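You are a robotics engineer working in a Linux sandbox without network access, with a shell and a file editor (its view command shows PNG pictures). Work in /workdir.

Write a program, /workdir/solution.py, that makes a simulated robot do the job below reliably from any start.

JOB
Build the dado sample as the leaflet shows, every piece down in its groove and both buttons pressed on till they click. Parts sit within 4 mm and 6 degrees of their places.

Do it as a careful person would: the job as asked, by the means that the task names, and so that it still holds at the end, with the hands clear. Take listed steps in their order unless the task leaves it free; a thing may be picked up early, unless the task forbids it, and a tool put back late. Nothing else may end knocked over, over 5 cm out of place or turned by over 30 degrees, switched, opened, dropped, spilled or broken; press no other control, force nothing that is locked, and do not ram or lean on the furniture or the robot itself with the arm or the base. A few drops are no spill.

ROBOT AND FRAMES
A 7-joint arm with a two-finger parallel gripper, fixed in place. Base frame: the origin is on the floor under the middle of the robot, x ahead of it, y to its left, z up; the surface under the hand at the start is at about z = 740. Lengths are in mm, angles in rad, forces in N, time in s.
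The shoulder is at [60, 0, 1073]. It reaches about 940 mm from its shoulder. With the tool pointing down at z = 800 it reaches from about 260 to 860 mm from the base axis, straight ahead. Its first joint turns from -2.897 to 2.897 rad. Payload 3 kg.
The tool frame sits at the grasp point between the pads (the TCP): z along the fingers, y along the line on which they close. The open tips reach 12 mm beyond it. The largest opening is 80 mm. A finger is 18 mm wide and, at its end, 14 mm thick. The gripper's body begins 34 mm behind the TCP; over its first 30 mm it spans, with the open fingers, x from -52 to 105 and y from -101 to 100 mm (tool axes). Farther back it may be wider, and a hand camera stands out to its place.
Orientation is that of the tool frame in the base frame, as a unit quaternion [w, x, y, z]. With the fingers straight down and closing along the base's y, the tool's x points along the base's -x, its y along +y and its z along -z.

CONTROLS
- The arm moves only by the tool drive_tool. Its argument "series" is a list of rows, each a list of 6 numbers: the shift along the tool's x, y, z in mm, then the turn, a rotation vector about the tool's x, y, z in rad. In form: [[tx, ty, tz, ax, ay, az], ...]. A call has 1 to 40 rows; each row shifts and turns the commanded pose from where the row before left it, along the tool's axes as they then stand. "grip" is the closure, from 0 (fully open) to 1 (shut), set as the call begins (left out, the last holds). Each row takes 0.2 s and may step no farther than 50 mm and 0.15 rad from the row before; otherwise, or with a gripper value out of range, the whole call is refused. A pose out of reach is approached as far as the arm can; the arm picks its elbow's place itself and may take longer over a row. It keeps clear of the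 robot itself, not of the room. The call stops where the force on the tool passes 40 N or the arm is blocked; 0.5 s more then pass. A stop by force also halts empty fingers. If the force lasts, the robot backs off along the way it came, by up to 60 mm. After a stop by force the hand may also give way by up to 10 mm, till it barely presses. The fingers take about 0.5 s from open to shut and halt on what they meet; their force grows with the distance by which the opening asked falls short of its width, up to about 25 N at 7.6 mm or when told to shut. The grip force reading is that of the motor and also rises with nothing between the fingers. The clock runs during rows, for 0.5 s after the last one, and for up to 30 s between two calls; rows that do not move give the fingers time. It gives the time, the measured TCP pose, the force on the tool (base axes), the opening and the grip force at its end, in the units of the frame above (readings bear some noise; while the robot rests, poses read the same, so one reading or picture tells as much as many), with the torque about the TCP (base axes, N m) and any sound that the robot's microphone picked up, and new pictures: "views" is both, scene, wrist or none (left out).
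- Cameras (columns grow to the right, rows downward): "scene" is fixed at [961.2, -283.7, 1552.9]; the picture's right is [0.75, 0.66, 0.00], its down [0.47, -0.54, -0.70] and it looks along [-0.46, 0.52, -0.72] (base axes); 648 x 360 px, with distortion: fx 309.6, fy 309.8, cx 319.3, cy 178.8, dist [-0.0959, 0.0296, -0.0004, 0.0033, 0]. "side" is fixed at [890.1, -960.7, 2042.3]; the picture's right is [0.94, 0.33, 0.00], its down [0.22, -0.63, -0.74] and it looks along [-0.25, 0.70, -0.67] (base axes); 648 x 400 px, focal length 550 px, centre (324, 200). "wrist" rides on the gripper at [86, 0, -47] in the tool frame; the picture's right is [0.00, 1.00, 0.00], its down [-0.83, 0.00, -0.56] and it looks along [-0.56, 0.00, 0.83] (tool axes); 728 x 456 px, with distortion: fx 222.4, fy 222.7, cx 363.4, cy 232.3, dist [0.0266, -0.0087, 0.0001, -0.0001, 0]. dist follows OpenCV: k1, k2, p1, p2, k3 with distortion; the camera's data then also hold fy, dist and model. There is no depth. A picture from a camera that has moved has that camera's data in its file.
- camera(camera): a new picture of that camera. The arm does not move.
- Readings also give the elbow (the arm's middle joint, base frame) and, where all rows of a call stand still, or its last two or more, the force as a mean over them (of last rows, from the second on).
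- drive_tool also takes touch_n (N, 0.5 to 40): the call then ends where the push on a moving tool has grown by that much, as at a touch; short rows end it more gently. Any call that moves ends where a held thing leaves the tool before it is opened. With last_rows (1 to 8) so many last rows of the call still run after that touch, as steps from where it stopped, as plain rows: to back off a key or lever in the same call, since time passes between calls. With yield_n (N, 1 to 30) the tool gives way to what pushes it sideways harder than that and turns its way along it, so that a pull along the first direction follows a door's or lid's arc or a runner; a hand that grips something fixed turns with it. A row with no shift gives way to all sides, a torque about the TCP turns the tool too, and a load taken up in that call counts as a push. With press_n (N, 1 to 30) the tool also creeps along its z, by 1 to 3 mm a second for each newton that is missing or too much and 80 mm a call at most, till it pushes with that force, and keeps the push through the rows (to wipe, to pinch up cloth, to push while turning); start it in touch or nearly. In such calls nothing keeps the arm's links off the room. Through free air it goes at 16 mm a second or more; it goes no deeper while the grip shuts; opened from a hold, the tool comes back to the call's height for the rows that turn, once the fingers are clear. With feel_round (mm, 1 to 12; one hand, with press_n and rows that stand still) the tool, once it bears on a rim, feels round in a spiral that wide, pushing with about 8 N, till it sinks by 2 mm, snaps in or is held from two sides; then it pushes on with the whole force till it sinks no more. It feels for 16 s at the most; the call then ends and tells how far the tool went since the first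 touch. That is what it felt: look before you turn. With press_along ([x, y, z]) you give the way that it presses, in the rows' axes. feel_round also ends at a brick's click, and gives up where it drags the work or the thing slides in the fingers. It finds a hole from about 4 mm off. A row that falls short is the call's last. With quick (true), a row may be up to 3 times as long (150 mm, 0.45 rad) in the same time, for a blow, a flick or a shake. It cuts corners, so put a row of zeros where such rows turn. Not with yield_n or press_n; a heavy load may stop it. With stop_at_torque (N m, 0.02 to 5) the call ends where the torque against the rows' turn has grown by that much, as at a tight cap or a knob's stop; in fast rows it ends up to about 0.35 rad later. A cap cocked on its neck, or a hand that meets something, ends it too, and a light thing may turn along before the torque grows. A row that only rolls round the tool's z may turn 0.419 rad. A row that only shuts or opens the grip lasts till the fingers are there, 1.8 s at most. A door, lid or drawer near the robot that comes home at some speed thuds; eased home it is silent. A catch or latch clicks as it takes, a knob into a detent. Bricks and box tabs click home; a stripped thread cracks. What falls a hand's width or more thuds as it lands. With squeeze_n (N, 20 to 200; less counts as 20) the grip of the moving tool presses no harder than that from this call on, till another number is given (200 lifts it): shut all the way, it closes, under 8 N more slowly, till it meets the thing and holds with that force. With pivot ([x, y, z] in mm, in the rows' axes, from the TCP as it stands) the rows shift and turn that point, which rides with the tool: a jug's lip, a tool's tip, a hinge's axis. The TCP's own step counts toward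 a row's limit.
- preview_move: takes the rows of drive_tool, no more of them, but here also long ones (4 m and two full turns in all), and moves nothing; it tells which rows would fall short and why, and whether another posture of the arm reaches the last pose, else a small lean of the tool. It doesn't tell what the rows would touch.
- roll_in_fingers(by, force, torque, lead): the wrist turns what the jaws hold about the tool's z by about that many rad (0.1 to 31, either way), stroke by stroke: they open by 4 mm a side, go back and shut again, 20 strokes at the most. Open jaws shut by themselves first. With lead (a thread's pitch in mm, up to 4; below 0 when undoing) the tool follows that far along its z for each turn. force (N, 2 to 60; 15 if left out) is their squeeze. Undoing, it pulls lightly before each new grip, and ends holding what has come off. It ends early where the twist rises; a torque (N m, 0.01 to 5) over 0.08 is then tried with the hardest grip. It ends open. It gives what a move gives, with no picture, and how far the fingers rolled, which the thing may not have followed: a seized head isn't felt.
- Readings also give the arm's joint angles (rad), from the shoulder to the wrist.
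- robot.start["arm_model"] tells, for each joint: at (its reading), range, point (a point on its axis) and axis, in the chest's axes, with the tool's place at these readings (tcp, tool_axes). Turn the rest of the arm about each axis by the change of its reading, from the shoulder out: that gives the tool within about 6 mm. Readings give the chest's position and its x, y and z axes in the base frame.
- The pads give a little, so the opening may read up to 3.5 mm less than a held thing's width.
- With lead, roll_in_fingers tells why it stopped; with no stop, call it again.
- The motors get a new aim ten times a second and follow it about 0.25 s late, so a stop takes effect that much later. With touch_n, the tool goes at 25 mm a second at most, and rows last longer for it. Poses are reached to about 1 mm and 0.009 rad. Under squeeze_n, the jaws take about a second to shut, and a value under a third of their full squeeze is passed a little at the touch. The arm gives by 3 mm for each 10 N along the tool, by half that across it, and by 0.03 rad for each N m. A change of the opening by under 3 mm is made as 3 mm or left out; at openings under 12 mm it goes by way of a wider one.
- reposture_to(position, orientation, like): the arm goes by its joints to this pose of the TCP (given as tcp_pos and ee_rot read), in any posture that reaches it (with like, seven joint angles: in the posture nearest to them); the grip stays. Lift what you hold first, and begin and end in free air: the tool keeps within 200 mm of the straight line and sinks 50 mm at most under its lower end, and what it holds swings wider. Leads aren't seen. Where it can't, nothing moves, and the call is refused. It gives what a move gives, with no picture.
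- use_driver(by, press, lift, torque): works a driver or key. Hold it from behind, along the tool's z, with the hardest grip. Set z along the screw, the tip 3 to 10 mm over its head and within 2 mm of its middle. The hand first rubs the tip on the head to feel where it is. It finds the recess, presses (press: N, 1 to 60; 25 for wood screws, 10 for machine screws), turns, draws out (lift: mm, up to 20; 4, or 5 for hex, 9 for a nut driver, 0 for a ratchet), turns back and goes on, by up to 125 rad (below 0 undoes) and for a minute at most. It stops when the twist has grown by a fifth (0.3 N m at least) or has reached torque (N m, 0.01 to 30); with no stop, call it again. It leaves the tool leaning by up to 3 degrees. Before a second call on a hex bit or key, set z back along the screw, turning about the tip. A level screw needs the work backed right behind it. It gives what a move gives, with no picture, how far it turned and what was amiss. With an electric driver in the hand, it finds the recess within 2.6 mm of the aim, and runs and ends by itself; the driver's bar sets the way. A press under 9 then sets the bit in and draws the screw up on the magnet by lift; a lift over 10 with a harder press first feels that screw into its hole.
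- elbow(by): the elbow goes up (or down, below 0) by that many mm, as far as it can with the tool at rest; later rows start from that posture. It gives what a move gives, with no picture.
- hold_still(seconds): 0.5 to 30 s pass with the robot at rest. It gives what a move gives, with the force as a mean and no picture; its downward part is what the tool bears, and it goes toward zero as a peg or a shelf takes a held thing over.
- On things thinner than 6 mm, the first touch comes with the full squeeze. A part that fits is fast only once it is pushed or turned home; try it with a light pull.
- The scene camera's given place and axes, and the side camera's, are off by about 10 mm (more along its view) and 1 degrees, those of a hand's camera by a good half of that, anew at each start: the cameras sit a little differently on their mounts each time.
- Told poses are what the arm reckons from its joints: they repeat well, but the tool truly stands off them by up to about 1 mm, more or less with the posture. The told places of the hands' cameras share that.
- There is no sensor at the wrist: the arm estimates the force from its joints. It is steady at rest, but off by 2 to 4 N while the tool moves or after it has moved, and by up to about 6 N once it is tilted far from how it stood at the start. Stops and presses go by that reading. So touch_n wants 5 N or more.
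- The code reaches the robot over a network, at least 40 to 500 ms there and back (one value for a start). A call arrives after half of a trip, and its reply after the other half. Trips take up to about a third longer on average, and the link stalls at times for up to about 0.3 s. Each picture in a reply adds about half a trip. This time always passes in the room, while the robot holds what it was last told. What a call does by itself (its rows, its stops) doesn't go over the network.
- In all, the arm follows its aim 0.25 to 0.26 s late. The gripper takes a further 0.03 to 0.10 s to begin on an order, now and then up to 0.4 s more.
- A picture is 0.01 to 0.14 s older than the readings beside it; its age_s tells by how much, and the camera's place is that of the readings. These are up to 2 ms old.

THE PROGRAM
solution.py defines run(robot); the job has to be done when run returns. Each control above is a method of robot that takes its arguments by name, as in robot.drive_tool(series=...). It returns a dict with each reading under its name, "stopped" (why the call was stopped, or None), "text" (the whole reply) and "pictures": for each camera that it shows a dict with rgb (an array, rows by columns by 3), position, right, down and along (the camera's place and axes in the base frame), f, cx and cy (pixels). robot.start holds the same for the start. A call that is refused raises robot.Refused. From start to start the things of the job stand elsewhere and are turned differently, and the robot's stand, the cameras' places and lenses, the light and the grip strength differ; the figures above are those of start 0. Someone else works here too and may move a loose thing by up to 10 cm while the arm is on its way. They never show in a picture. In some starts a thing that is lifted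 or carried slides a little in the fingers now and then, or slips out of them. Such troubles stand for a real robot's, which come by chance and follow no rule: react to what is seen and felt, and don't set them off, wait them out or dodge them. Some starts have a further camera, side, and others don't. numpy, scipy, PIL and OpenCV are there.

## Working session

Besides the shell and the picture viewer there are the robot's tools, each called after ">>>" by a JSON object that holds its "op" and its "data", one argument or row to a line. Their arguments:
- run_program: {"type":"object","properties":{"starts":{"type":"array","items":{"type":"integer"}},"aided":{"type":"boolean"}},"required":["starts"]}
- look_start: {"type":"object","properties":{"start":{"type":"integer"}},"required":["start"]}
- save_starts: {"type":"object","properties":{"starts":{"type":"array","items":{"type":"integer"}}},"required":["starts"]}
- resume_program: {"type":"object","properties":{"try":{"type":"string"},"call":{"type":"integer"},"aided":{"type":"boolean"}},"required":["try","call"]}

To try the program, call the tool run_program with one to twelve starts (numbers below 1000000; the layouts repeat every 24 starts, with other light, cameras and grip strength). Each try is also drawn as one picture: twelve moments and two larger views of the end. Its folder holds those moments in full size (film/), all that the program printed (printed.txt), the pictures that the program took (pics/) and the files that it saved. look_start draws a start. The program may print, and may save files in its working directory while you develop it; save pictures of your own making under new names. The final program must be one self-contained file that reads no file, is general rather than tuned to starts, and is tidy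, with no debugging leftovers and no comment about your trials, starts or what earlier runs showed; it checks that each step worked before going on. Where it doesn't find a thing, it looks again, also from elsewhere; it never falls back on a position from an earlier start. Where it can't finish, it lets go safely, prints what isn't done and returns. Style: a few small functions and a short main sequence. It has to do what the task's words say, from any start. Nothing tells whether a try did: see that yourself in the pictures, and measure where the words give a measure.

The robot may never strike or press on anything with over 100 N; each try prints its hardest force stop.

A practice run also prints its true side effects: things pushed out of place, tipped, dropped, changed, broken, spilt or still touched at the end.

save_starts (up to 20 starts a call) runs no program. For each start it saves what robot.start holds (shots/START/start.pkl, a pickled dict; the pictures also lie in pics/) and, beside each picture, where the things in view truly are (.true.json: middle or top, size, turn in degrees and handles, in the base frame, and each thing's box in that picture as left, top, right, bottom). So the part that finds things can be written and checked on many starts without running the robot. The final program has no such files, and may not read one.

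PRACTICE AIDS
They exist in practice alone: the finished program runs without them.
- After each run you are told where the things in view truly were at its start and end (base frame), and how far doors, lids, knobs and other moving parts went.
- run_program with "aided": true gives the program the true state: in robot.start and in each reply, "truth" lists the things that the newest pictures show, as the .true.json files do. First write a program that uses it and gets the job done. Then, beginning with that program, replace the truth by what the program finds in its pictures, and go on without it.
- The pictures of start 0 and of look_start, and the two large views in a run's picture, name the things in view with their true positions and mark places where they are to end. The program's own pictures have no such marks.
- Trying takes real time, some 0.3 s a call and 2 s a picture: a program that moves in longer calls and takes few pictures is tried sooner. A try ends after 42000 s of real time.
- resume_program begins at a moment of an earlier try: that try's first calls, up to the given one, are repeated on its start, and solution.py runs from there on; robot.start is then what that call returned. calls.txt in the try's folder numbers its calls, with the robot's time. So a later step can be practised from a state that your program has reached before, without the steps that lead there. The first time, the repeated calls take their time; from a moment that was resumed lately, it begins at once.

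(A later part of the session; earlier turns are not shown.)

```bash
cd /workdir && cat src/k_main.py && cat src/j_work.py
```

```text
def run(robot):
    builder, to_do = Builder(robot), list(STEPS)
    try:
        builder.take_stock()
        for part in builder.bench.parts:
            builder.fetch(part)
        while to_do:
            builder.fit(*to_do[0])
            to_do.pop(0)
        print("The sample is built and both buttons have clicked.")
    except Trouble as trouble:
        print(f"Giving up, as {trouble}. Not fitted:", ", ".join(kind.name for kind, _, _ in to_do))
    builder.arm.rise(80)
    builder.arm.grip(80)


# ---------------------------------------------------------------- looking round

SURVEY = [(0, -90, 6, 90), (-360, -80, 18, 90), (-340, -20, 7, 0), (-100, -80, 16, -90), (130, -20, 32, 90),
          (340, -20, 7, 180), (360, -80, 18, 90)]  # x and y of what is looked at, the camera's lean and its bearing
OTHER_VIEWS = sorted(itertools.product((0, 15, -15, 30), (0, 30, -30, 60, -60, 100, -100, 140, -140, 180), (0, 50, 100, 180)),
                     key=lambda change: np.abs(change) @ (2, 1, 0.7))
STORE = {SKIRTING: -92, SHOE: -136, TOP_RAIL: -184, CHAIR_RAIL: -238.5}
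UNSEEN = Boxes.of([(*TABLE_SPAN[:4], 0, 260)])


class Trouble(Exception):
    """Something didn't go as planned."""


def demand(condition, complaint):
    if not condition:
        raise Trouble(complaint)


def bearing_of(way):
    return np.degrees(np.arctan2(way[1], way[0]))


class Scout:
    """Takes the hand's camera round and keeps the bench's account of things true."""

    def __init__(self, robot):
        self.arm, self.held, self.grasp = Arm(robot), None, None
        pictures = [Picture(data, self.arm.pose, 80) for data in robot.start["pictures"].values()]
        self.bench = Bench(spot_board(pictures)[0], pictures)

    def hazards(self):
        """All that stands about, with much, little and no room round each loose part in case it has been moved."""
        loose = [apply(part.pose, part.kind.shape.corners) for part in self.bench.loose(self.held)]
        return [Boxes.join([self.bench.boxes(self.held),
                            Boxes.of([np.c_[corners.min(0) - (room, room, 0), corners.max(0) + (room, room, 0)] for corners in loose if room])])
                for room in (90, 30, 0)]

    def aim(self, target, lean, bearing, distance, hazards, hiders=NOTHING):
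        """Points the camera at a target from about that side, or from as near to that as the arm can get."""
        arm = self.arm
        for boxes, (tip, turn, further) in itertools.product((hiders, NOTHING), OTHER_VIEWS):
            tool = arm.looking(target, lean + tip, bearing + turn, distance + further)
            hand = hand_boxes(80).at(tool)
            if min(hand.gap(hazards[0]), hand.gap(ROBOT_FOOT)) < 25 or boxes.hides(apply(tool, arm.camera[:3, 3]), target[None])[0]:
                continue
            if arm.joints.strain(arm.joints.posture(tool)) < 0.7 and arm.travel(tool, hazards):
                return True
        return False

    def survey(self, turn=0):
        """Pictures of the whole table from well above it."""
        kit = self.bench.kit
        hazards = [UNSEEN.at(kit).grown(-less) for less in (0, 70)] + self.hazards() * bool(self.bench.parts)
        self.arm.grip(80)
        pictures = [self.arm.picture() for x, y, lean, bearing in SURVEY
                    if self.aim(apply(kit, (x, y, 0)), lean, bearing + turn + bearing_of(kit[:3, 0]), 430, hazards)]
        demand(len(pictures) > 2, "the arm can't get round the table")
        return pictures

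    def find_kit(self):
        """Finds the board, and from its edges how the camera really sits. Gives the pictures that this took."""
        for turn in (0, 25, -25):
            pictures = self.survey(turn)
            rough = spot_board(pictures)[0]
            mount, kit, merit = max((calibrate(pictures, rough @ frame(y * Y)) for y in (-15, 0, 15)), key=lambda fit: fit[2])
            self.bench = Bench(kit, pictures)
            LOG(self, 'kit', None, None, len(pictures), '%.2f' % merit, delta(np.eye(4), mount), delta(rough, kit))
            if merit > 0.2:
                self.arm.mount = mount
                for picture in pictures:
                    picture.pose = picture.pose @ mount
                return pictures
        raise Trouble("the board isn't to be seen")

    def take_stock(self):
        """Finds the leaflet and the parts, and has a closer look at those that don't show well."""
        pictures, doubtful = self.find_kit(), []
        bench = self.bench
        bench.parts = [Part(BEADBOARD, bench.kit @ frame((x, y, 0))) for x in (-RACK_X, RACK_X) for y in RACK_YS]
        for kind in (LEAFLET, SKIRTING, CHAIR_RAIL, TOP_RAIL, SHOE, POST, POST, PLINTH, PLINTH, BUTTON, BUTTON):
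            part = Part(kind, bench.kit @ frame(STORE[kind] * Y) if kind in STORE else None)
            (sure, part.pose), part.pictures = search(bench, part, pictures, bench.spots(kind), 4), pictures
            bench.parts.append(part)
            if sure < LIKELY + 0.3 and kind is not LEAFLET:
                doubtful.append(part)
            LOG(self, 'stock', None, part, '%.1f' % sure, where(self, kind, part.pose))
        LOG(self, 'survey', pictures, None)
        self.locate_all(doubtful)

    def locate_all(self, parts):
        """Parts that aren't found now are looked for again when they are needed."""
        for part in parts:
            try:
                self.locate(part)
            except Trouble as trouble:
                print("Going on:", trouble)

    def look(self, near_base=False):
        """A picture whose place has been set right by the kit's edges in it, and the tool's place with it."""
        picture, bench = self.arm.picture(), self.bench
        if self.held:
            self.held.pose = picture.tool @ self.grasp
        self.arm.drift = bench.register(picture, near_base, self.held)
        picture.move(self.arm.drift)
        if self.held:
            self.held.pose = picture.tool @ self.grasp
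        return picture

    def locate(self, part):
        """Finds the part from close by and from three sides, looking further afield if it has gone."""
        bench, distance = self.bench, 150 + 0.35 * part.kind.shape.size.max()
        self.arm.grip(80)
        for turn in (0, 25, -25, 40):
            if part.pose is None:
                sure, part.pose = search(bench, part, self.survey(turn), bench.spots(part.kind), 5)
                LOG(self, 'sought', None, part, '%.1f' % sure, where(self, part.kind, part.pose))
            was, spots = part.middle, bench.spots(part.kind)
            part.pictures = [self.look() for side in (-70, 0, 70)
                             if self.aim(was, 25, bearing_of(was) + side + turn, distance, self.hazards(), bench.boxes(part))]
            demand(part.pictures, f"there is no way to look at the {part.kind.name}")
            sure, part.pose = search(bench, part, part.pictures, spots[np.linalg.norm((spots - was)[:, :2], axis=1) < 170], 3)
            LOG(self, 'locate', part.pictures, part, '%.1f' % sure, where(self, part.kind, part.pose), 'moved %.1f' % np.linalg.norm(part.middle - was))
            if sure < LIKELY:
                part.pose = None
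            elif np.linalg.norm(part.middle - was) < 40:
                part.pose, part.checked = part.kind.unrolled(part.pose), part.checked + 1
                return
        raise Trouble(f"a {part.kind.name} isn't to be found")

    def make_sure(self, part):
        """Locates a part that is lost, or that looks much the same either way up and hasn't been seen from close by."""
        if part.pose is None or part.kind in (PLINTH, CHAIR_RAIL, BUTTON) and not part.checked:
            self.locate(part)

    def look_at_held(self, near_base, slack=0.35):
        """Finds how the part sits between the pads. False if it doesn't show."""
        picture, part = self.look(near_base), self.held
        merit, pose = in_hand(self.bench, part, picture, slack)
        change = delta(np.eye(4), inv(picture.tool) @ pose @ inv(self.grasp))  # DEV
        if merit > 0.22:
            part.pose, self.grasp = pose, inv(picture.tool) @ pose
        LOG(self, 'held', picture, part, '%.2f' % merit, change, self.bench.note, 'base %.2f' % self.bench.merit, delta(np.eye(4), self.bench.own), delta(picture.tool, self.arm.told))
        return merit > 0.22

    def find_base(self):
        """Looks whether the base is still where it was."""
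        bench = self.bench
        for distance in (420, 260):
            if self.aim(apply(bench.base, 30 * Z), 25, bearing_of(bench.base[:3, 1]), distance, self.hazards()):
                picture = self.look(True)
                LOG(self, 'base', picture, None, '%.2f' % bench.merit, delta(bench.kit, bench.base))


# ---------------------------------------------------------------- the work

PECKS = [(0.5 * k ** 0.5 * np.sin(2.4 * k), 0.5 * k ** 0.5 * np.cos(2.4 * k), 0) for k in (0, *range(2, 18))]  # a sunflower


def squared(grasp, planned):
    """The part's pose in the hand once the pads have centred it and laid it flat."""
    off = grasp @ inv(planned)
    return frame(off[:3, 3] * (1, 0, 1), rotvec(off) * Y) @ planned


class Builder(Scout):
    """Moves the parts."""

    def go(self, tool):
        load = self.held.kind.shape.bulk.at(self.grasp) if self.held else NOTHING
        hazards = self.hazards() + [self.bench.boxes(self.held).grown(-10)]
        demand(self.arm.travel(tool, hazards, load), self.arm.reply["stopped"] or "there is no way for the arm")

    def lower(self, by, force=6):
        """Goes straight down, till something is touched at the latest."""
        steps = between(self.arm.pose, shifted(self.arm.pose, -by * Z), 1.5)
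        self.arm.drive(steps[:4] + steps[4:-7:3] + steps[4:][-7:], touch_n=force)
        self.check_hold()

    def check_hold(self):
        demand(not self.held or self.arm.opening > self.held.kind.shape.size.min() - 4, "a part has left the fingers")

    def clearance(self, part, tool):
        """How far the tool has to be raised for the fingers to be well above the part."""
        return max(45, part.boxes.corners()[:, 2].max() + 20 - finger_boxes(40).at(tool).corners()[:, 2].min())

    def hover(self, part, move):
        """Goes over the part and looks again. False if it isn't as the move takes it to be."""
        planned, tool = part.pose, part.pose @ move.like @ move.hold.tool
        self.go(shifted(tool, self.clearance(part, tool) * Z))
        picture = self.look()
        merit, pose = fitted(self.bench, part, planned, [*part.pictures, picture], (6, 4, 3, 2, 1.5))
        near = shown(part.kind.shape, pose, [picture], self.bench.boxes(part))
        LOG(self, 'hover', picture, part, '%.2f %.2f' % (merit, near), delta(planned, pose))
        if near < 0.25 / 3 ** part.checked - 0.01:
            self.locate(part)
            return False
        part.pose, part.pictures = pose, [*part.pictures, picture]
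        return part.kind.same(pose, planned, 5)

    def pick(self, part, move):
        arm, hold = self.arm, move.hold
        part.pose = part.pose @ move.like
        tool = part.pose @ hold.tool
        part.misses.append(tool)
        arm.grip(room_for(tool, hold.width, self.bench.boxes(part))[0])
        along_pads = unit(Z - tool[2, 1] * tool[:3, 1])
        arm.settle(shifted(tool, (self.clearance(part, tool) - 12) * along_pads), within=0.6)
        arm.drive([*between(arm.pose, tool), tool], touch_n=6)
        LOG(self, 'down', None, part, delta(tool, arm.pose), arm.reply['stopped'], '%.1f' % arm.opening)
        demand(apart(arm.pose, tool)[0] < 2.5, f"the fingers don't get round the {part.kind.name}")
        arm.grip(0)
        LOG(self, 'grip', None, part, delta(tool, arm.pose), '%.1f' % arm.opening, arm.reply['gripper_force'])
        demand(abs(arm.opening - hold.width + 1) < 3.5, f"the fingers have missed the {part.kind.name}")
        part.pictures, part.misses = [], []
        self.held, self.grasp = part, squared(inv(arm.pose) @ part.pose, inv(hold.tool))
        demand(arm.rise(30), f"the {part.kind.name} doesn't come up")

    def underside(self, place):
        """The corners, in the tool's frame, that the held part stands on at that place."""
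        corners = self.held.kind.shape.corners
        heights = apply(place, corners)[:, 2]
        return apply(self.grasp, corners[heights < heights.min() + 1])

    def heights(self, place):
        """How far these corners are above that place."""
        corners = self.underside(place)
        return (apply(self.arm.pose, corners) - apply(place @ inv(self.grasp), corners))[:, 2]

    def come_over(self, place, height, within):
        self.arm.settle(shifted(place, height * Z) @ inv(self.grasp), self.underside(place), within)

    def carry(self, place, height, near_base):
        self.go(shifted(place, height * Z) @ inv(self.grasp))
        self.check_hold()
        shows = self.look_at_held(near_base, 0.8)
        hand = hand_boxes(self.arm.opening).at(place @ inv(self.grasp))
        demand((shows or self.held.kind is BUTTON or not near_base) and hand.gap(self.bench.boxes(self.held)) > -2.5,
               f"the {self.held.kind.name} has slid too far in the fingers")

    def put_down(self, place):
        self.carry(place, 25, False)
        self.come_over(place, 10, 0.6)
        self.lower(self.heights(place).min() + 6)
        LOG(self, 'floor', None, self.held, delta(place, self.arm.pose @ self.grasp), bool(self.arm.reply['stopped']))
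        demand(self.heights(place).min() < 9, f"the {self.held.kind.name} doesn't get down to its rest")
        self.let_go()

    def enter(self, seat, mouth, stop, pecks):
        """Takes the held part through a mouth down to a stop (heights above its seat) by small tries. Gives the one that went."""
        arm, part, base = self.arm, self.held, self.bench
        for peck in pecks:
            height = self.heights(base.base @ seat).min()
            if height < mouth + 6:
                arm.drive([shifted(arm.pose, (mouth + 9 - height) * Z)])
                self.look_at_held(True)
            place = base.base @ seat
            self.lower(self.heights(place).min() - mouth - 4)
            self.come_over(place @ frame(peck), mouth + 2.5, 0.25)
            before = delta(place, arm.pose @ self.grasp)  # DEV
            self.lower(mouth + 2.5 - (stop or -4))
            touched = arm.reply['stopped']  # DEV
            if part.kind.long:
                self.look_at_held(True)
            LOG(self, 'peck', None, part, mouth, np.round(peck[:2], 1), before, '->', delta(place, arm.pose @ self.grasp), '%.1f' % self.heights(place).max(), bool(touched))
            if self.heights(place).max() < min(stop + 6 if stop else 10, mouth - 2.5):
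                return peck
        raise Trouble(f"the {part.kind.name} doesn't go in")

    def insert(self, place, mouths):
        """Carries the held part over its place on the base, takes it down through the mouths above that, and lets go."""
        seat, pecks = inv(self.bench.base) @ place, PECKS
        self.carry(place, mouths[0] + 22, True)
        for mouth, stop in zip(mouths, [mouth + 5 for mouth in mouths[1:]] + [0]):
            went = self.enter(seat, mouth, stop, pecks)
            pecks = sorted(PECKS, key=lambda peck: peck != went)
        lever = (self.arm.pose[:3, 3] - place[:3, 3]) @ place[:3, 0]
        if abs(lever) > 30:  # draws a rail's far end off the groove's rim, should it ride there
            self.arm.drive([shifted(self.arm.pose, np.sign(lever) * by * place[:3, 0] + 0.5 * Z) for by in (1, 2, 2, 0.8, 0.8)])
        self.let_go()

    def let_go(self):
        arm, part = self.arm, self.held
        part.pose, part.checked, self.held = arm.pose @ self.grasp, 0, None
        arm.grip(room_for(arm.pose, arm.opening + 0.5, self.bench.boxes(part))[0])
        arm.rise(self.clearance(part, arm.pose))

    def shove(self, part, shove):
        """Slides a part that the fingers can't get round, by pushing it or with the fingertips pressed on it."""
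        demand(shove, f"there is no way to take the {part.kind.name}")
        arm = self.arm
        arm.grip(shove.opening)
        self.go(shifted(shove.tool, 45 * Z))
        self.look()
        arm.settle(shifted(shove.tool, 12 * Z), within=0.6)
        arm.drive(between(arm.pose, shifted(shove.tool, -shove.press * Z), 1), touch_n=6)
        force = dict(press_n=shove.press, press_along=(-arm.pose[2, :3]).tolist()) if shove.press else dict(touch_n=12)
        arm.drive(between(arm.pose, shifted(arm.pose, shove.shift), 2), **force)
        LOG(self, 'shove', None, part, shove.press, shove.shift, delta(shove.tool, arm.pose), arm.reply['stopped'])
        arm.drive([shifted(arm.pose, 4 * (Z if shove.press else -unit(shove.shift)))])
        arm.rise(50)
        part.pose = shifted(part.pose, 0.8 * shove.shift)
        self.locate(part)

    def park(self, part, keep_clear=NOTHING, pinned=()):
        """Puts a part aside, the same way up, and outside the room before the base if it can. False if there is no way."""
        self.make_sure(part)
        rests = [(rest, cost + extra) for room, extra in ((WORK_ROOM.at(self.bench.kit), 0), (NOTHING, 8))
                 for rest, cost in rests_for(self.bench, part, Boxes.join([keep_clear, room])) if rest[2, :3] @ part.pose[2, :3] > 0.8]
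        return self.bring(part, rests, (), keep_clear, pinned)

    def bring(self, part, goals, mouths=(), keep_clear=NOTHING, pinned=()):
        """Brings a part to one of the goals, by way of rests if need be, and moves aside what is in the way, but for the pinned."""
        bench, stuck = self.bench, []
        for _ in range(14):
            self.make_sure(part)
            planner = Planner(self.arm.joints, bench, part, bench.loose(part, *pinned, *stuck), max(mouths, default=0))
            rests = rests_for(bench, part, keep_clear)
            move = planner.first_move(part.pose, goals, rests)
            LOG(self, 'plan', None, part, move and plan_words(self, part, move))
            if not move and pinned:
                return False
            if not move and not part.checked:
                self.locate(part)
            elif not move:
                self.shove(part, planner.first_shove(goals, rests))
            elif move.blockers:
                if not self.park(move.blockers[0], Boxes.join([keep_clear, move.room.grown(15)]), (*pinned, part)):
                    stuck.append(move.blockers[0])
            elif self.hover(part, move):
                self.pick(part, move)
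                if move.last and mouths:
                    self.insert(move.place, mouths)
                else:
                    self.put_down(move.place)
                if move.last:
                    return True
        raise Trouble(f"the {part.kind.name} doesn't get to its place")

    def fetch(self, part):
        """Brings a small part to the front if it lies where the work will bar the way to it."""
        for _ in range(3):
            if part.kind in (PLINTH, BUTTON) and part.pose is not None and BEHIND.at(self.bench.kit).hides(TABLE_Z * Z, part.middle[None])[0]:
                try:
                    self.park(part)
                except Trouble as trouble:
                    print("Trying again:", trouble)
                    self.recover()

    def set_down(self):
        """Puts the held part on a rest, or else on whatever is under it."""
        arm, part = self.arm, self.held
        arm.rise(30)
        rest = Planner(arm.joints, self.bench, part, []).rest_for(Hold(inv(self.grasp), arm.opening, 0), rests_for(self.bench, part))
        try:
            demand(rest is not None, "there is no rest")
            self.put_down(rest)
        except Trouble:
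            if arm.opening > 5:
                arm.drive(between(arm.pose, shifted(arm.pose, -400 * Z)), touch_n=6)
                self.let_go()

    def recover(self):
        """Gets the hand free after some trouble, and finds what it has lost."""
        if self.held and self.arm.opening > 5:
            self.set_down()
        lost, self.held = self.held, None
        self.arm.grip(max(self.arm.opening, 20))
        self.arm.rise(60)
        if lost:
            self.seek_dropped(lost)

    def seek_dropped(self, part):
        """Finds where a part has landed, looking first under the hand, and whatever it has knocked away."""
        bench, part.pose, part.checked = self.bench, self.arm.pose @ self.grasp, 0
        floor = ground(bench.boxes(part), part.middle[None])[0]
        part.pose = shifted(part.pose, (floor - part.boxes.corners()[:, 2].min()) * Z)
        near = [other for other in bench.loose(part) if other.boxes.gap(part.boxes, 130) < 130]
        self.locate_all([part])
        self.locate_all([other for other in near if judged(bench, other, other.pose, Clues(bench, other, part.pictures))[0] < LIKELY])

    def stand_up(self, button):
        """Turns a button that lies on its head or its side onto its foot."""
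        for _ in range(5):
            if not button.checked:
                self.locate(button)
            if button.pose[2, 2] > 0.8:
                return
            self.bring(button, next_faces(self.bench, button))
        raise Trouble("a button won't stand up")

    def press(self, button, home, clicks):
        """Presses a button on with the shut fingers, harder each time, till there has been one more click."""
        arm, top = self.arm, apply(home, BUTTON.shape.size[2] * Z)
        tools = [tips_at(top, turned(Z, bearing_of(home[:3, 0]) + yaw) @ turned(Y, 180 + lean), 0)
                 for yaw in range(0, 360, 90) for lean in (0, 12, -12, 24, -24)]
        tool = min(tools, key=lambda T: arm.joints.strain(arm.joints.posture(shifted(T, 45 * Z))) + 40 * T[2, 2] + apart(T, arm.pose)[1] / 200)
        arm.grip(0)
        self.go(shifted(tool, 25 * Z))
        for force in (15, 26, 40):
            if arm.clicks == clicks:
                arm.settle(shifted(tool, 10 * Z), within=0.6)
                arm.drive(between(arm.pose, shifted(tool, -29 * Z), 1.1), touch_n=force)
                LOG(self, 'press', None, button, force, delta(tool, arm.pose), arm.reply['ft_force'], arm.reply.get('heard'))
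                arm.rise(12)
        arm.rise(45)
        demand(arm.clicks > clicks, "a button doesn't click")

    def sits(self, part, home):
        """Whether the part is seen to be down in its place, rather than riding on a rim with one end or both."""
        bench, shape = self.bench, part.kind.shape
        for side in (None, 0, 35, -35)[int(part.kind.long):]:
            if side is not None:
                self.aim(part.middle, 50, bearing_of(bench.base[:3, 1]) + side, 150 + shape.size[0] / 5, self.hazards())
            picture, hiders, fits = self.look(True), bench.boxes(part), []
            for up, tip, roll in [(0, 0, 0), (4, 1, 0), (4, -1, 0), (8, 0, 0)] + [(2.5, 0, 0.37), (2.5, 0, -0.37)] * (part.kind is SHOE):
                pose = home @ frame(up * Z, (roll, tip * 8 / max(shape.size[0], 200), 0))
                pose = align([(shape, pose)], [picture], hiders, frame(part.middle), [0.7] * 3 + [0.01] * 3, (5, 4, 3, 2, 1.5)) @ pose
                fits.append((shown(shape, pose, [picture], hiders) - 0.004 * up, pose))
            merit, pose = max(fits, key=lambda fit: fit[0])
            LOG(self, 'after', picture, part, side, '%.2f' % merit, delta(home, pose), *('%.2f' % fit[0] for fit in fits), 'base %.2f' % bench.merit, delta(bench.kit, bench.base))
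            if merit > 0.3 and part.kind.down_in(pose, home):
                return True
        return False

    def fit(self, kind, foot, mouths):
        """One step of the leaflet."""
        bench, clicks = self.bench, self.arm.clicks

        def home():
            return bench.base @ frame(foot)
        part = min((p for p in bench.parts if p.kind is kind and not p.seated),
                   key=lambda p: 1e4 if p.pose is None else np.linalg.norm(p.middle - home()[:3, 3]))
        for attempt in range(9):
            try:
                if attempt:
                    self.find_base()
                    self.locate(part)
                if not attempt or not kind.down_in(part.pose, home() @ frame(2.5 * (kind is BUTTON) * Z)):
                    if kind is BUTTON:
                        self.stand_up(part)
                    self.bring(part, [(home() @ like, 0) for like in kind.alike], mouths)
                    demand(kind is BUTTON or self.sits(part, min((home() @ like for like in kind.alike), key=lambda T: apart(T, part.pose)[1])),
                           f"the {kind.name} doesn't sit in its place")
                if kind is BUTTON:
                    self.press(part, home(), clicks)
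                part.pose, part.seated = home(), True
                return
            except Trouble as trouble:
                print("Trying again:", trouble)
                self.recover()
        raise Trouble(f"the {kind.name} can't be fitted")
```

```bash
cd /workdir && export OMP_NUM_THREADS=1 && cat ffmt.sh && (timeout 560 python fake.py 0 $(seq 0 2 23) > o1.txt 2>&1 & timeout 560 python fake.py 0 $(seq 1 2 23) > o2.txt 2>&1 ; wait) ; tail -n 30 o1.txt o2.txt | cut -c1-200
```

```text
#!/bin/bash
# only failures, last events
cat "$@" | sed 's/  */ /g' | awk '{n=gsub(/DROP/,"DROP"); d+=n; t++; if ($0 ~ /Giving|CRASH/) {f++; s=$0; if (length(s)>420) s=substr($0,1,22) " ... " substr($0,length($0)-380); print s} else if ($0 ~ /HIT/) {match($0,/HIT[^|]*/); print $2, substr($0,RSTART,RLENGTH)}} END {print t " runs " d " drops " f " failed"}'
==> o1.txt <==
== 0 seated 18 calls 730 49s OK
== 2 seated 18 calls 741 36s OK
== 4 seated 18 calls 742 42s OK|SHORT
== 6 seated 18 calls 764 40s OK
== 8 seated 18 calls 785 38s OK
== 10 seated 18 calls 790 40s OK
== 12 seated 18 calls 749 42s OK
== 14 seated 18 calls 753 36s OK
== 16 seated 18 calls 785 35s OK
== 18 seated 18 calls 755 41s OK
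== 20 seated 18 calls 702 31s OK
== 22 seated 18 calls 758 32s OK

==> o2.txt <==
== 1 seated 18 calls 719 34s shove chair|OK
== 3 seated 18 calls 759 34s OK
== 5 seated 18 calls 700 33s OK
== 7 seated 18 calls 726 29s OK
== 9 seated 18 calls 782 34s OK
== 11 seated 18 calls 946 48s OK
== 13 seated 18 calls 855 36s shove chair|OK
== 15 seated 18 calls 782 40s OK
== 17 seated 18 calls 843 38s OK
== 19 seated 18 calls 792 34s OK
== 21 seated 18 calls 781 62s OK
== 23 seated 18 calls 703 47s OK
```

```bash
cd /workdir && cat src/h_bench.py
```

```text
# ---------------------------------------------------------------- what is on the table

LIKELY, SURE = 1.5, 2.2


def lattice(span, pitch):
    """A level grid of points over (x0, x1, y0, y1)."""
    x, y = np.meshgrid(np.arange(span[0], span[1], pitch), np.arange(span[2], span[3], pitch))
    return np.stack([x, y, 0.0 * x], -1)


class Part:
    """A part and its pose, the pictures that show it there, how often it was found there, and tool poses that missed it."""

    def __init__(self, kind, pose=None):
        self.kind, self.pose, self.seated, self.pictures, self.checked, self.misses = kind, pose, False, [], 0, []

    @property
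    def body(self):
        return self.kind.shape, self.pose

    @property
    def middle(self):
        return apply(self.pose, self.kind.shape.middle)

    @property
    def boxes(self):
        return self.kind.shape.bulk.at(self.pose).grown(6 * (self.kind is LEAFLET))


class Bench:
    """The kit, the leaflet and the parts, as far as they have been found."""

    def __init__(self, kit, pictures):
        self.kit, self.base, self.parts = kit, kit, []
        board = apply(kit, lattice(BOARD_SPAN, 20).reshape(-1, 3))
        colours = np.concatenate([sample(p.smooth, px[seen]) for p in pictures for px, seen in [p.project(board)]])
        self.board_colour = np.median(colours[colours.sum(1) > np.median(colours.sum(1))], 0)

    def loose(self, *but):
        return [p for p in self.parts if p.pose is not None and p.kind is not LEAFLET and not p.seated and p not in but]

    def solids(self, *but):
        """Colours and boxes of all that is known."""
        fixed = [("blue", Boxes.of([TABLE_SPAN])), ("board", BOARD.solid), ("wood", FITTINGS.bulk.take(FITTINGS.bulk.c[:, 2] > 0))]
        return [(colour, boxes.at(self.kit)) for colour, boxes in fixed] + [("wood", BASE.solid.at(self.base))] + [
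            (p.kind.colour, p.boxes) for p in self.parts if p not in but and p.pose is not None]

    def boxes(self, *but):
        return Boxes.join(boxes for _, boxes in self.solids(*but))

    def register(self, picture, near_base, held):
        """The correction to a picture's place that the kit's edges in it call for.

        The base lies loose: near it, its own edges count most, and it is followed in pictures with nothing held before it.
        """
        seated = [part for part in self.parts if part.seated]
        hiders = Boxes.join([self.boxes(), held.boxes.grown(3) if held else NOTHING])
        view = picture, [(FITTINGS, self.kit)], [(BASE, self.base), *(part.body for part in seated)], hiders
        slack = (1 if held else 2) if near_base else 1e-3
        near = register(*view, 1e-3, (4, 3, 2, 1.5))
        wide = max((register(*view, slack, (*first, 4, 3, 2, 1.5, 1.5)) for first in ((8, 6), (12, 12, 8, 8, 6, 6, 4))), key=lambda fit: fit[0])
        merit, common, own = wide if wide[0] > max(0.15, near[0] - 0.02) else near
        self.merit, self.own = merit, inv(self.base) @ own @ self.base  # DEV
        if held:
            return inv(common @ own)
        self.base = own @ self.base
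        for part in seated:
            part.pose = own @ part.pose
        return inv(common)

    def spots(self, kind):
        """Points over which such a thing may be: the leaflet stands behind the board, and no part under it."""
        spots = lattice((*TABLE_SPAN[:2], 130, 400) if kind is LEAFLET else (*TABLE_SPAN[:3], 280), 6)
        spots = apply(self.kit, spots.reshape(-1, 3))
        for part in self.parts:
            if part.kind is LEAFLET and kind is not LEAFLET and part.pose is not None:
                x, y, _ = apply(inv(part.pose @ frame(rot=LEAFLET.faces[0].T)), spots).T
                spots = spots[(np.abs(x) > 270) | (y < 0)]
        return spots


def ground(boxes, points):
    """The height of what lies under each point."""
    start, way = boxes.local(points * (1, 1, 0) + 2000 * Z), 1e-9 - boxes.R[:, 2]
    enter, leave = (-start / way - boxes.h / np.abs(way)).max(2), (-start / way + boxes.h / np.abs(way)).min(2)
    return np.where(enter < leave, 2000 - enter, TABLE_Z).max(1)


def ramp(value, zero, one):
    return np.clip((value - zero) / (one - zero), 0, 1)


def colour_classes(picture, board_colour):
    """How much each pixel looks like each colour, judged against the board's so that the light drops out."""
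    r, g, b = np.moveaxis(np.log((picture.smooth + 8) / (board_colour + 8)).astype(np.float32), 2, 0)
    cool, light = b - r, (r + g + b) / 3
    green = (g - r - cool / 3) * ramp(picture.smooth[..., 0], 252, 240)  # says nothing where the red is clipped
    blue = ramp(cool - np.maximum(light, 0), 0.38, 0.48) * ramp(green, 0.2, 0.14)
    pale = ramp(np.abs(green), 0.09, 0.05) * (1 - blue) * ramp(light, -1.4, -1.0)
    return {"blue": blue, "paper": pale, "cream": pale, "white": pale * ramp(cool, 0.1, 0.25) * ramp(light, -0.6, -0.3),
            "green": np.maximum(ramp(green, 0.04, 0.1) * ramp(light, 0.1, -0.2) * (1 - blue),
                                ramp(green, -0.03, 0.04) * ramp(light, -0.8, -1.1)),
            "red": ramp(green, -0.05, -0.1) * ramp(light, -0.2, -0.5)}


def edge_field(picture, mask):
    """Edge strength with the doubled angle of the edge's normal within a mask, spread over a few pixels."""
    dx, dy = (cv2.Sobel(picture.smooth, cv2.CV_32F, *order) / 8 for order in ((1, 0), (0, 1)))
    field = np.dstack([(dx * dx - dy * dy).sum(2), (2 * dx * dy).sum(2)])
    faint = (0.05 * picture.smooth.mean(2) + 3) ** 2
    return cv2.GaussianBlur(field * (mask / (np.linalg.norm(field, axis=2) + faint))[..., None], (0, 0), 1.5)


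def straight_edges(picture, mask):
    """The eye and the rays through both ends of each straight edge that lies mostly within the mask."""
    lines = cv2.createLineSegmentDetector().detect(cv2.cvtColor(picture.rgb, cv2.COLOR_RGB2GRAY))[0]
    ends = np.zeros((1, 2, 2)) if lines is None else lines.reshape(-1, 2, 2).astype(float)
    along = np.einsum("kj,nji->nki", np.linspace((0.9, 0.1), (0.1, 0.9), 7), ends)
    rows = np.concatenate([np.tile(picture.pose[:3, 3], (len(ends), 1, 1)), picture.rays(ends)], 1)
    return rows[sample(mask.astype(np.float32), along).mean(1) > 0.6]


class Clues:
    """What some pictures say for and against a part standing somewhere, beside all that is known."""

    def __init__(self, bench, part, pictures, *ignored):
        self.kind, self.shape, self.pictures, self.views, self.lines = part.kind, part.kind.shape, pictures, [], []
        solids, colour = bench.solids(part, *ignored), part.kind.colour
        for picture in pictures:
            depth, number = picture.render(Boxes.join([boxes for _, boxes in solids] + [picture.blockers]))
            names = np.array([name for name, boxes in solids for _ in boxes.c] + ["?"] * (len(picture.blockers.c) + 1))
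            classes, printed = colour_classes(picture, bench.board_colour), (names == "paper")[number // 3]
            alike = np.isin(names, ("?", colour, "wood") + ("board",) * (colour == "cream"))[number // 3]
            merit = np.where(alike, 0.2 + 0.5 * classes["white"] * (colour == "cream"), 1)
            plain = (ndimage.maximum_filter(number, 4) == ndimage.minimum_filter(number, 4)) & ~printed
            merit = (classes[colour] * (1 + merit) - 1).astype(np.float32)
            self.views.append((picture, depth * ~printed, merit, edge_field(picture, plain)))
            self.lines.append(straight_edges(picture, plain & (number >= 0) & ndimage.maximum_filter(classes[colour] > 0.5, 5)))
        self.rng = np.random.default_rng(len(pictures))
        inside = self.rng.uniform(self.shape.low, self.shape.high, (2000, 3))
        self.inside = inside[self.shape.bulk.depth(inside) < -0.5][:32]
        odds = self.shape.crease * (np.abs(self.shape.ways) @ self.shape.size) ** -0.4
        self.rim = self.rng.choice(len(odds), 90, p=odds / odds.sum())
        self.cage = Shape([np.outer(self.shape.size / 2 + 3, (-1, 1))], pitch=self.shape.size.sum() / 12)

    @staticmethod
    def _in_sight(picture, depth, points):
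        px, seen = picture.project(points)
        column, row = np.moveaxis(px.astype(int) * seen[..., None], -1, 0)
        to_eye = picture.pose[:3, 3].astype(points.dtype) - points
        return px, seen & (np.einsum("...i,...i", to_eye, to_eye) < (depth[row, column] + 3) ** 2), to_eye

    def colour(self, points):
        """From -1 (the wrong colour in all pictures, or in none of them) to 1 for each point."""
        total, count = 0, 0
        for picture, depth, merit, _ in self.views:
            px, seen, _ = self._in_sight(picture, depth, points)
            total, count = total + seen * sample(merit, px), count + seen
        return np.where(count > 0, total / (0.8 * count + 0.2 * len(self.views)), -1)

    def edges(self, R, middles, rim):
        """How well these edge points lie on edges that nothing known accounts for."""
        shape, total, count = self.shape, 0, 0
        offsets, ways, *faces = ((v[rim] @ R.transpose(0, 2, 1)).astype(np.float32) for v in (
            shape.points - shape.middle, shape.ways, shape.face_a, shape.face_b))
        points = offsets + middles[:, None].astype(np.float32)
        for picture, depth, _, field in self.views:
            px, seen, to_eye = self._in_sight(picture, depth, points)
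            seen &= np.maximum(*(np.einsum("...i,...i", face, to_eye) for face in faces)) > 0
            (u, v), (c, s) = (np.moveaxis(a, 2, 0) for a in (picture.project(points + ways)[0] - px, sample(field, px)))
            total += (seen * (c * (v * v - u * u) - 2 * s * u * v) / (u * u + v * v + 1e-6)).mean(1)
            count += seen.mean(1)
        return total / (0.8 * count + 0.12 * len(self.views))

    def spill(self, R, middles):
        """How much of the part's colour is left over just outside its outline."""
        cage, spills = self.cage, []
        offsets, *faces = (v @ R.transpose(0, 2, 1) for v in (cage.points, cage.face_a, cage.face_b))
        for picture, depth, merit, _ in self.views:
            px, seen, to_eye = self._in_sight(picture, depth + 20, (offsets + middles[:, None]).astype(np.float32))
            seen &= np.multiply(*(np.einsum("...i,...i", face, to_eye) for face in faces)) < 0
            spills.append((seen * ramp(sample(merit, px), 0.25, 1)).sum(1) / (seen.sum(1) + 1))
        return np.mean(spills, 0)

    def score(self, R, middles, share=1.0):
        """How well the part would fit with these turns and middles, judged by a share of its points."""
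        inside = (self.inside[:int(32 * share)] - self.shape.middle) @ R.transpose(0, 2, 1) + middles[:, None]
        score = self.colour(inside.astype(np.float32)).mean(1) + 3 * self.edges(R, middles, self.rim[:int(90 * share)])
        return score - 2 * self.spill(R, middles) if share == 1 and self.kind is not LEAFLET else score


def yawed(angles, R):
    return Rotation.from_rotvec(np.outer(angles, Z)).as_matrix() @ R


def guesses_by_colour(bench, part, clues, spots, count):
    """Random resting poses (turns and middles) over those spots where the part's colour is seen."""
    faces, under = np.array(part.kind.faces), ground(bench.boxes(part), spots)
    middles = np.concatenate([np.c_[spots[:, :2], under + height] for height in np.abs(faces[:, 2]) @ part.kind.shape.size / 2])
    odds = np.exp(5 * clues.colour(middles))
    drawn = clues.rng.choice(len(middles), count, p=odds / odds.sum())
    return yawed(clues.rng.uniform(0, 2 * np.pi, count), faces[drawn // len(spots)]), middles[drawn]


def some_lines(clues, count):
    """Random straight edges, long ones more often: the eye, the rays through the ends, and a ray somewhere between them."""
    lines = np.concatenate(clues.lines)
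    odds = np.linalg.norm(lines[:, 1] - lines[:, 2], axis=1) ** 1.5
    drawn = clues.rng.choice(len(lines), count, p=odds / odds.sum()) if len(lines) else []
    eye, first, last = lines[drawn].transpose(1, 0, 2)
    return eye, first, last, first + (last - first) * clues.rng.uniform(0, 1, (len(eye), 1))


def guesses_by_lines(bench, part, clues, count):
    """Random poses flat on the board or the table that put one of the part's edges on a straight edge in a picture."""
    shape, rng, (eye, first, last, ray) = part.kind.shape, clues.rng, some_lines(clues, count)
    R, k = rng.choice(part.kind.faces, len(eye)), rng.choice(np.flatnonzero(shape.crease), len(eye))
    way, normal = np.einsum("nij,nj->ni", R, shape.ways[k]), np.cross(first, last)
    yaw = np.arctan2(normal[:, 0], -normal[:, 1]) - np.arctan2(way[:, 1], way[:, 0]) + np.pi * rng.integers(2, size=len(eye))
    R = yawed(np.where(np.abs(way[:, 2]) < 0.9, yaw, rng.uniform(0, 2 * np.pi, len(eye))), R)
    offset = np.einsum("nij,nj->ni", R, shape.points[k] - shape.middle)
    z = bench.kit[2, 3] - BOARD_THICK * rng.integers(2, size=len(eye)) + np.abs(R[:, 2]) @ shape.size / 2
    return R, eye + ray * ((z + offset[:, 2] - eye[:, 2]) / ray[:, 2])[:, None] - offset


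def guesses_in_space(part, clues, count):
    """Random poses, tilted any way, that put one of the part's edges on a straight edge that two pictures show."""
    shape, (eye, *ends, ray), (other_eye, first, last, _) = part.kind.shape, some_lines(clues, count), some_lines(clues, count)
    normal = unit(np.cross(first, last))
    point = eye + ray * ((normal * (other_eye - eye)).sum(1) / ((normal * ray).sum(1) + 1e-9))[:, None]
    way = np.cross(unit(np.cross(*ends)), normal)
    met = (np.cross(first, point - other_eye) * np.cross(point - other_eye, last)).sum(1) > 0
    met &= (np.abs(point[:, 2] - TABLE_Z - 80) < 85) & (np.linalg.norm(way, axis=1) > 0.1) & (part.kind is not LEAFLET)
    k = clues.rng.choice(np.flatnonzero(shape.crease), met.sum())
    own, seen = (np.stack([a, b, np.cross(a, b)], 2) for a in (shape.ways[k], unit(way[met]))
                 for b in [unit(np.cross(a, clues.rng.normal(size=a.shape)))])
    R = seen @ own.transpose(0, 2, 1)
    return R, point[met] - np.einsum("nij,nj->ni", R, shape.points[k] - shape.middle)


def candidates(bench, part, clues, spots):
    """The likeliest poses of a part that rests over one of the spots, bred from random ones."""
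    shape, rng = part.kind.shape, clues.rng
    R, middles = map(np.concatenate, zip(guesses_by_colour(bench, part, clues, spots, 12000),
                                         guesses_by_lines(bench, part, clues, 24000), guesses_in_space(part, clues, 400000)))
    over = cKDTree(spots[:, :2]).query(middles[:, :2], distance_upper_bound=10)[0] < 10
    R, middles = R[over][:50000], middles[over][:50000]
    unlikely = (part.kind is LEAFLET) * (R[:, :, 0] @ bench.kit[:3, 0] < 0.85)
    best = np.argsort(9 * unlikely - clues.score(R, middles, 0.2))[:4000]
    R, middles = R[best], middles[best]
    score, size = clues.score(R, middles), shape.size / 2

    def traits():
        return np.c_[middles, 70 * (R[:, :, 2] if part.kind.round else R.reshape(-1, 9))]
    for keep, step in ((300, 4), (200, 3), (150, 3), (100, 2), (80, 2), (60, 1.5), (40, 1), (30, 0.7)):
        parents = np.repeat(fittest(traits(), score, keep, 4), 8)
        turn = rng.normal(0, step / np.sqrt((size ** 2).sum() - size ** 2), (len(parents), 3))
        shift = R[parents] @ rng.normal(0, step * (0.5 + size / 50), (len(parents), 3))[..., None]
        young = R[parents] @ Rotation.from_rotvec(turn).as_matrix(), middles[parents] + shift[..., 0] * (1, 1, 0.6)
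        R, middles = np.concatenate([R, young[0]]), np.concatenate([middles, young[1]])
        score = np.r_[score, clues.score(*young)]
    chosen = dict.fromkeys(fittest(traits(), score, 4, 1) + fittest(middles, score, 3, 1))
    return [frame(middles[k], R[k]) @ frame(-shape.middle) for k in chosen]


def fittest(middles, score, count, crowd=8):
    """The best, but no more than a crowd of them close together."""
    chosen = []
    for k in np.argsort(-score):
        if (np.abs(middles[chosen] - middles[k]).max(1) < 25).sum() < crowd:
            chosen.append(k)
        if len(chosen) == count:
            break
    return chosen


def levelled(kind, pose, boxes):
    """The nearest pose in which such a part rests flat on the boxes, or down in a rack."""
    shape, up = kind.shape, max((face[2] for face in kind.faces + kind.ends), key=lambda up: up @ pose[2, :3])
    lean, middle = np.cross(pose[:3, :3] @ up, Z), apply(pose, shape.middle)
    lean *= np.arcsin(min(1, np.linalg.norm(lean))) / (np.linalg.norm(lean) + 1e-9)
    flat = frame(middle, lean) @ frame(rot=pose[:3, :3]) @ frame(-shape.middle)
    floor = ground(boxes, middle[None])[0]
    return shifted(flat, Z * min((floor, min(floor, TABLE_Z + BOARD_THICK)) - apply(flat, shape.corners)[:, 2].min(), key=abs))


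def shown(shape, pose, pictures, hiders):
    """How well the shape's edges show in the pictures: about 0.2 by chance and 0.6 where it is."""
    weights = support([(shape, pose)], pictures, hiders)
    return weights.sum() / (len(weights) + 30)


def fitted(bench, part, pose, pictures, reaches):
    """How well the part shows once laid on the pictures' edges, and its pose then: flat, if that does about as well."""
    shape, hiders = part.kind.shape, bench.boxes(part)

    def laid(pose, spread):
        pose = align([(shape, pose)], pictures, hiders, frame(apply(pose, shape.middle)), spread, reaches) @ pose
        return shown(shape, pose, pictures, hiders), pose
    merit, free = laid(pose, (5, 5, 5, 0.1, 0.1, 0.1))
    uneven = np.ptp(ground(hiders, apply(free, shape.corners))) > 1
    flats = [(levelled(part.kind, T, hiders), T) for T in (pose, free)]
    fits = [laid(flat, (5, 5, 0.2, 2e-4, 2e-4, 0.1)) for flat, T in flats if part.kind.same(flat, T, 7, min(60, 515 / shape.size.min()))]
    trust = 0.5 if len(pictures) == 1 else 0.9 if uneven else 0.75
    return max([(trust * merit, free), *fits], key=lambda fit: fit[0])


def ways_round(bench, part, pose, pictures):
    """The best of the fits of the part turned each way in which it fills about the same room; upright, if in doubt."""
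    fits = [fitted(bench, part, pose @ flip, pictures, (5, 3, 2, 1.5)) for flip in part.kind.flips]
    return max(fits, key=lambda fit: fit[0] * (1.1 if fit[1][2, 2] > 0.9 else 1))


def judged(bench, part, pose, clues):
    """How sure it is that the part is near this pose (about 1 for a chance likeness, 3 for the part), and its best pose."""
    shape = part.kind.shape
    slides = np.outer(np.linspace(-0.4, 0.4, 81), shape.size * (shape.size == shape.size.max()))
    pose = fitted(bench, part, pose, clues.pictures, (8, 6, 4, 3, 2))[1]
    scores = clues.score(np.tile(pose[:3, :3], (len(slides), 1, 1)), apply(pose, shape.middle + slides))
    merit, pose = ways_round(bench, part, pose @ frame(slides[scores.argmax()]), clues.pictures)
    others = bench.boxes(part)
    gap = others.depth(apply(pose, shape.corners)).min() if part.kind.round else shape.bulk.at(pose).gap(others)
    return clues.score(pose[None, :3, :3], apply(pose, shape.middle[None]))[0] + 2 * merit + 0.2 * min(0, 2 + gap), pose


def search(bench, part, pictures, spots, rounds):
    """How sure the part's likeliest pose is, and that pose: where it is thought to be, or else over one of the spots."""
    clues = Clues(bench, part, pictures)
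    found = [] if part.pose is None else [judged(bench, part, part.pose, clues)]
    for _ in range(rounds):
        if any(sure > SURE for sure, _ in found) or not len(spots):
            break
        for pose in candidates(bench, part, clues, spots):
            found.append(judged(bench, part, pose, clues))
            spots = spots[np.abs(spots - apply(pose, part.kind.shape.middle))[:, :2].max(1) > 25]
    return max(found, key=lambda one: one[0])


Fit = namedtuple("Fit", "score level merit pose")  # level: how well those edges show that tell the part's height


def in_hand(bench, part, picture, slack):
    """How well a held part shows, and its pose: about part.pose, unless it shows clearly better as slid between the pads."""
    shape, tool, hiders = part.kind.shape, picture.tool, bench.boxes(part)
    clues = Clues(bench, part, [picture], *(p for p in bench.parts if p.kind is LEAFLET))

    def laid(pose, slack, first=(8, 6, 4)):
        spread = (slack, 0.2, slack, 0.002, 0.007 * slack + 0.015 * part.kind.long, 0.002)
        pose = align([(shape, pose)], [picture], hiders, tool, spread, (*first, 4, 3, 3, 2, 1.5)) @ pose
        _, weights, _, push = Edges(picture, [(shape, pose)], hiders).measure(np.eye(4), 2.5)
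        merit, level = weights.sum() / (len(weights) + 30), weights @ np.abs(push[:, 2]) / (np.abs(push[:, 2]).sum() + 10)
        return Fit(merit + 0.1 * clues.score(pose[None, :3, :3], apply(pose, shape.middle[None]))[0], level, merit, pose)
    in_sight, in_all = (len(Edges(picture, [part.body], boxes).points) for boxes in (hiders, NOTHING))
    if in_sight < 0.6 * in_all:
        bench.note = 'hidden'  # DEV
        return 0, part.pose
    size = clues.rng.choice((0.2, 1, 1), (9000, 1))
    pitch = Rotation.from_rotvec(clues.rng.normal(0, 0.13 * size) * tool[:3, 1]).as_matrix()
    shift = (clues.rng.normal(0, 5, (9000, 3)) * (1, 0, 1) * clues.rng.permutation(size)) @ tool[:3, :3].T
    R, middles = pitch @ part.pose[:3, :3], pitch @ (part.middle - tool[:3, 3]) + tool[:3, 3] + shift
    likeliest = np.argsort(-clues.score(R, middles, 0.5))[:400]
    likeliest = likeliest[fittest(middles[likeliest] * 10, clues.score(R[likeliest], middles[likeliest]), 8, 2)]
    best = laid(part.pose, slack)
    sunk = max((laid(shifted(part.pose, -by * Z), 0.8, ()) for by in range(2, 22, 2)), key=lambda fit: fit.level + fit.score)
    slid = max((laid(frame(middles[k], R[k]) @ frame(-shape.middle), 2.5) for k in likeliest), key=lambda fit: fit.level + fit.score)
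    bench.note = ' '.join('%.2f/%.2f/%.2f' % fit[:3] for fit in (best, sunk, slid)) + ' %.1f ' % (part.pose - sunk.pose)[2, 3] + delta(np.eye(4), inv(tool) @ slid.pose @ inv(part.pose) @ tool)  # DEV
    if sunk.level > best.level + 0.12 and sunk.score > best.score:
        best = sunk
    if slid.score > best.score + 0.12 and slid.level > best.level and slid.merit > 0.32:
        best = slid
    return best.merit, best.pose
```

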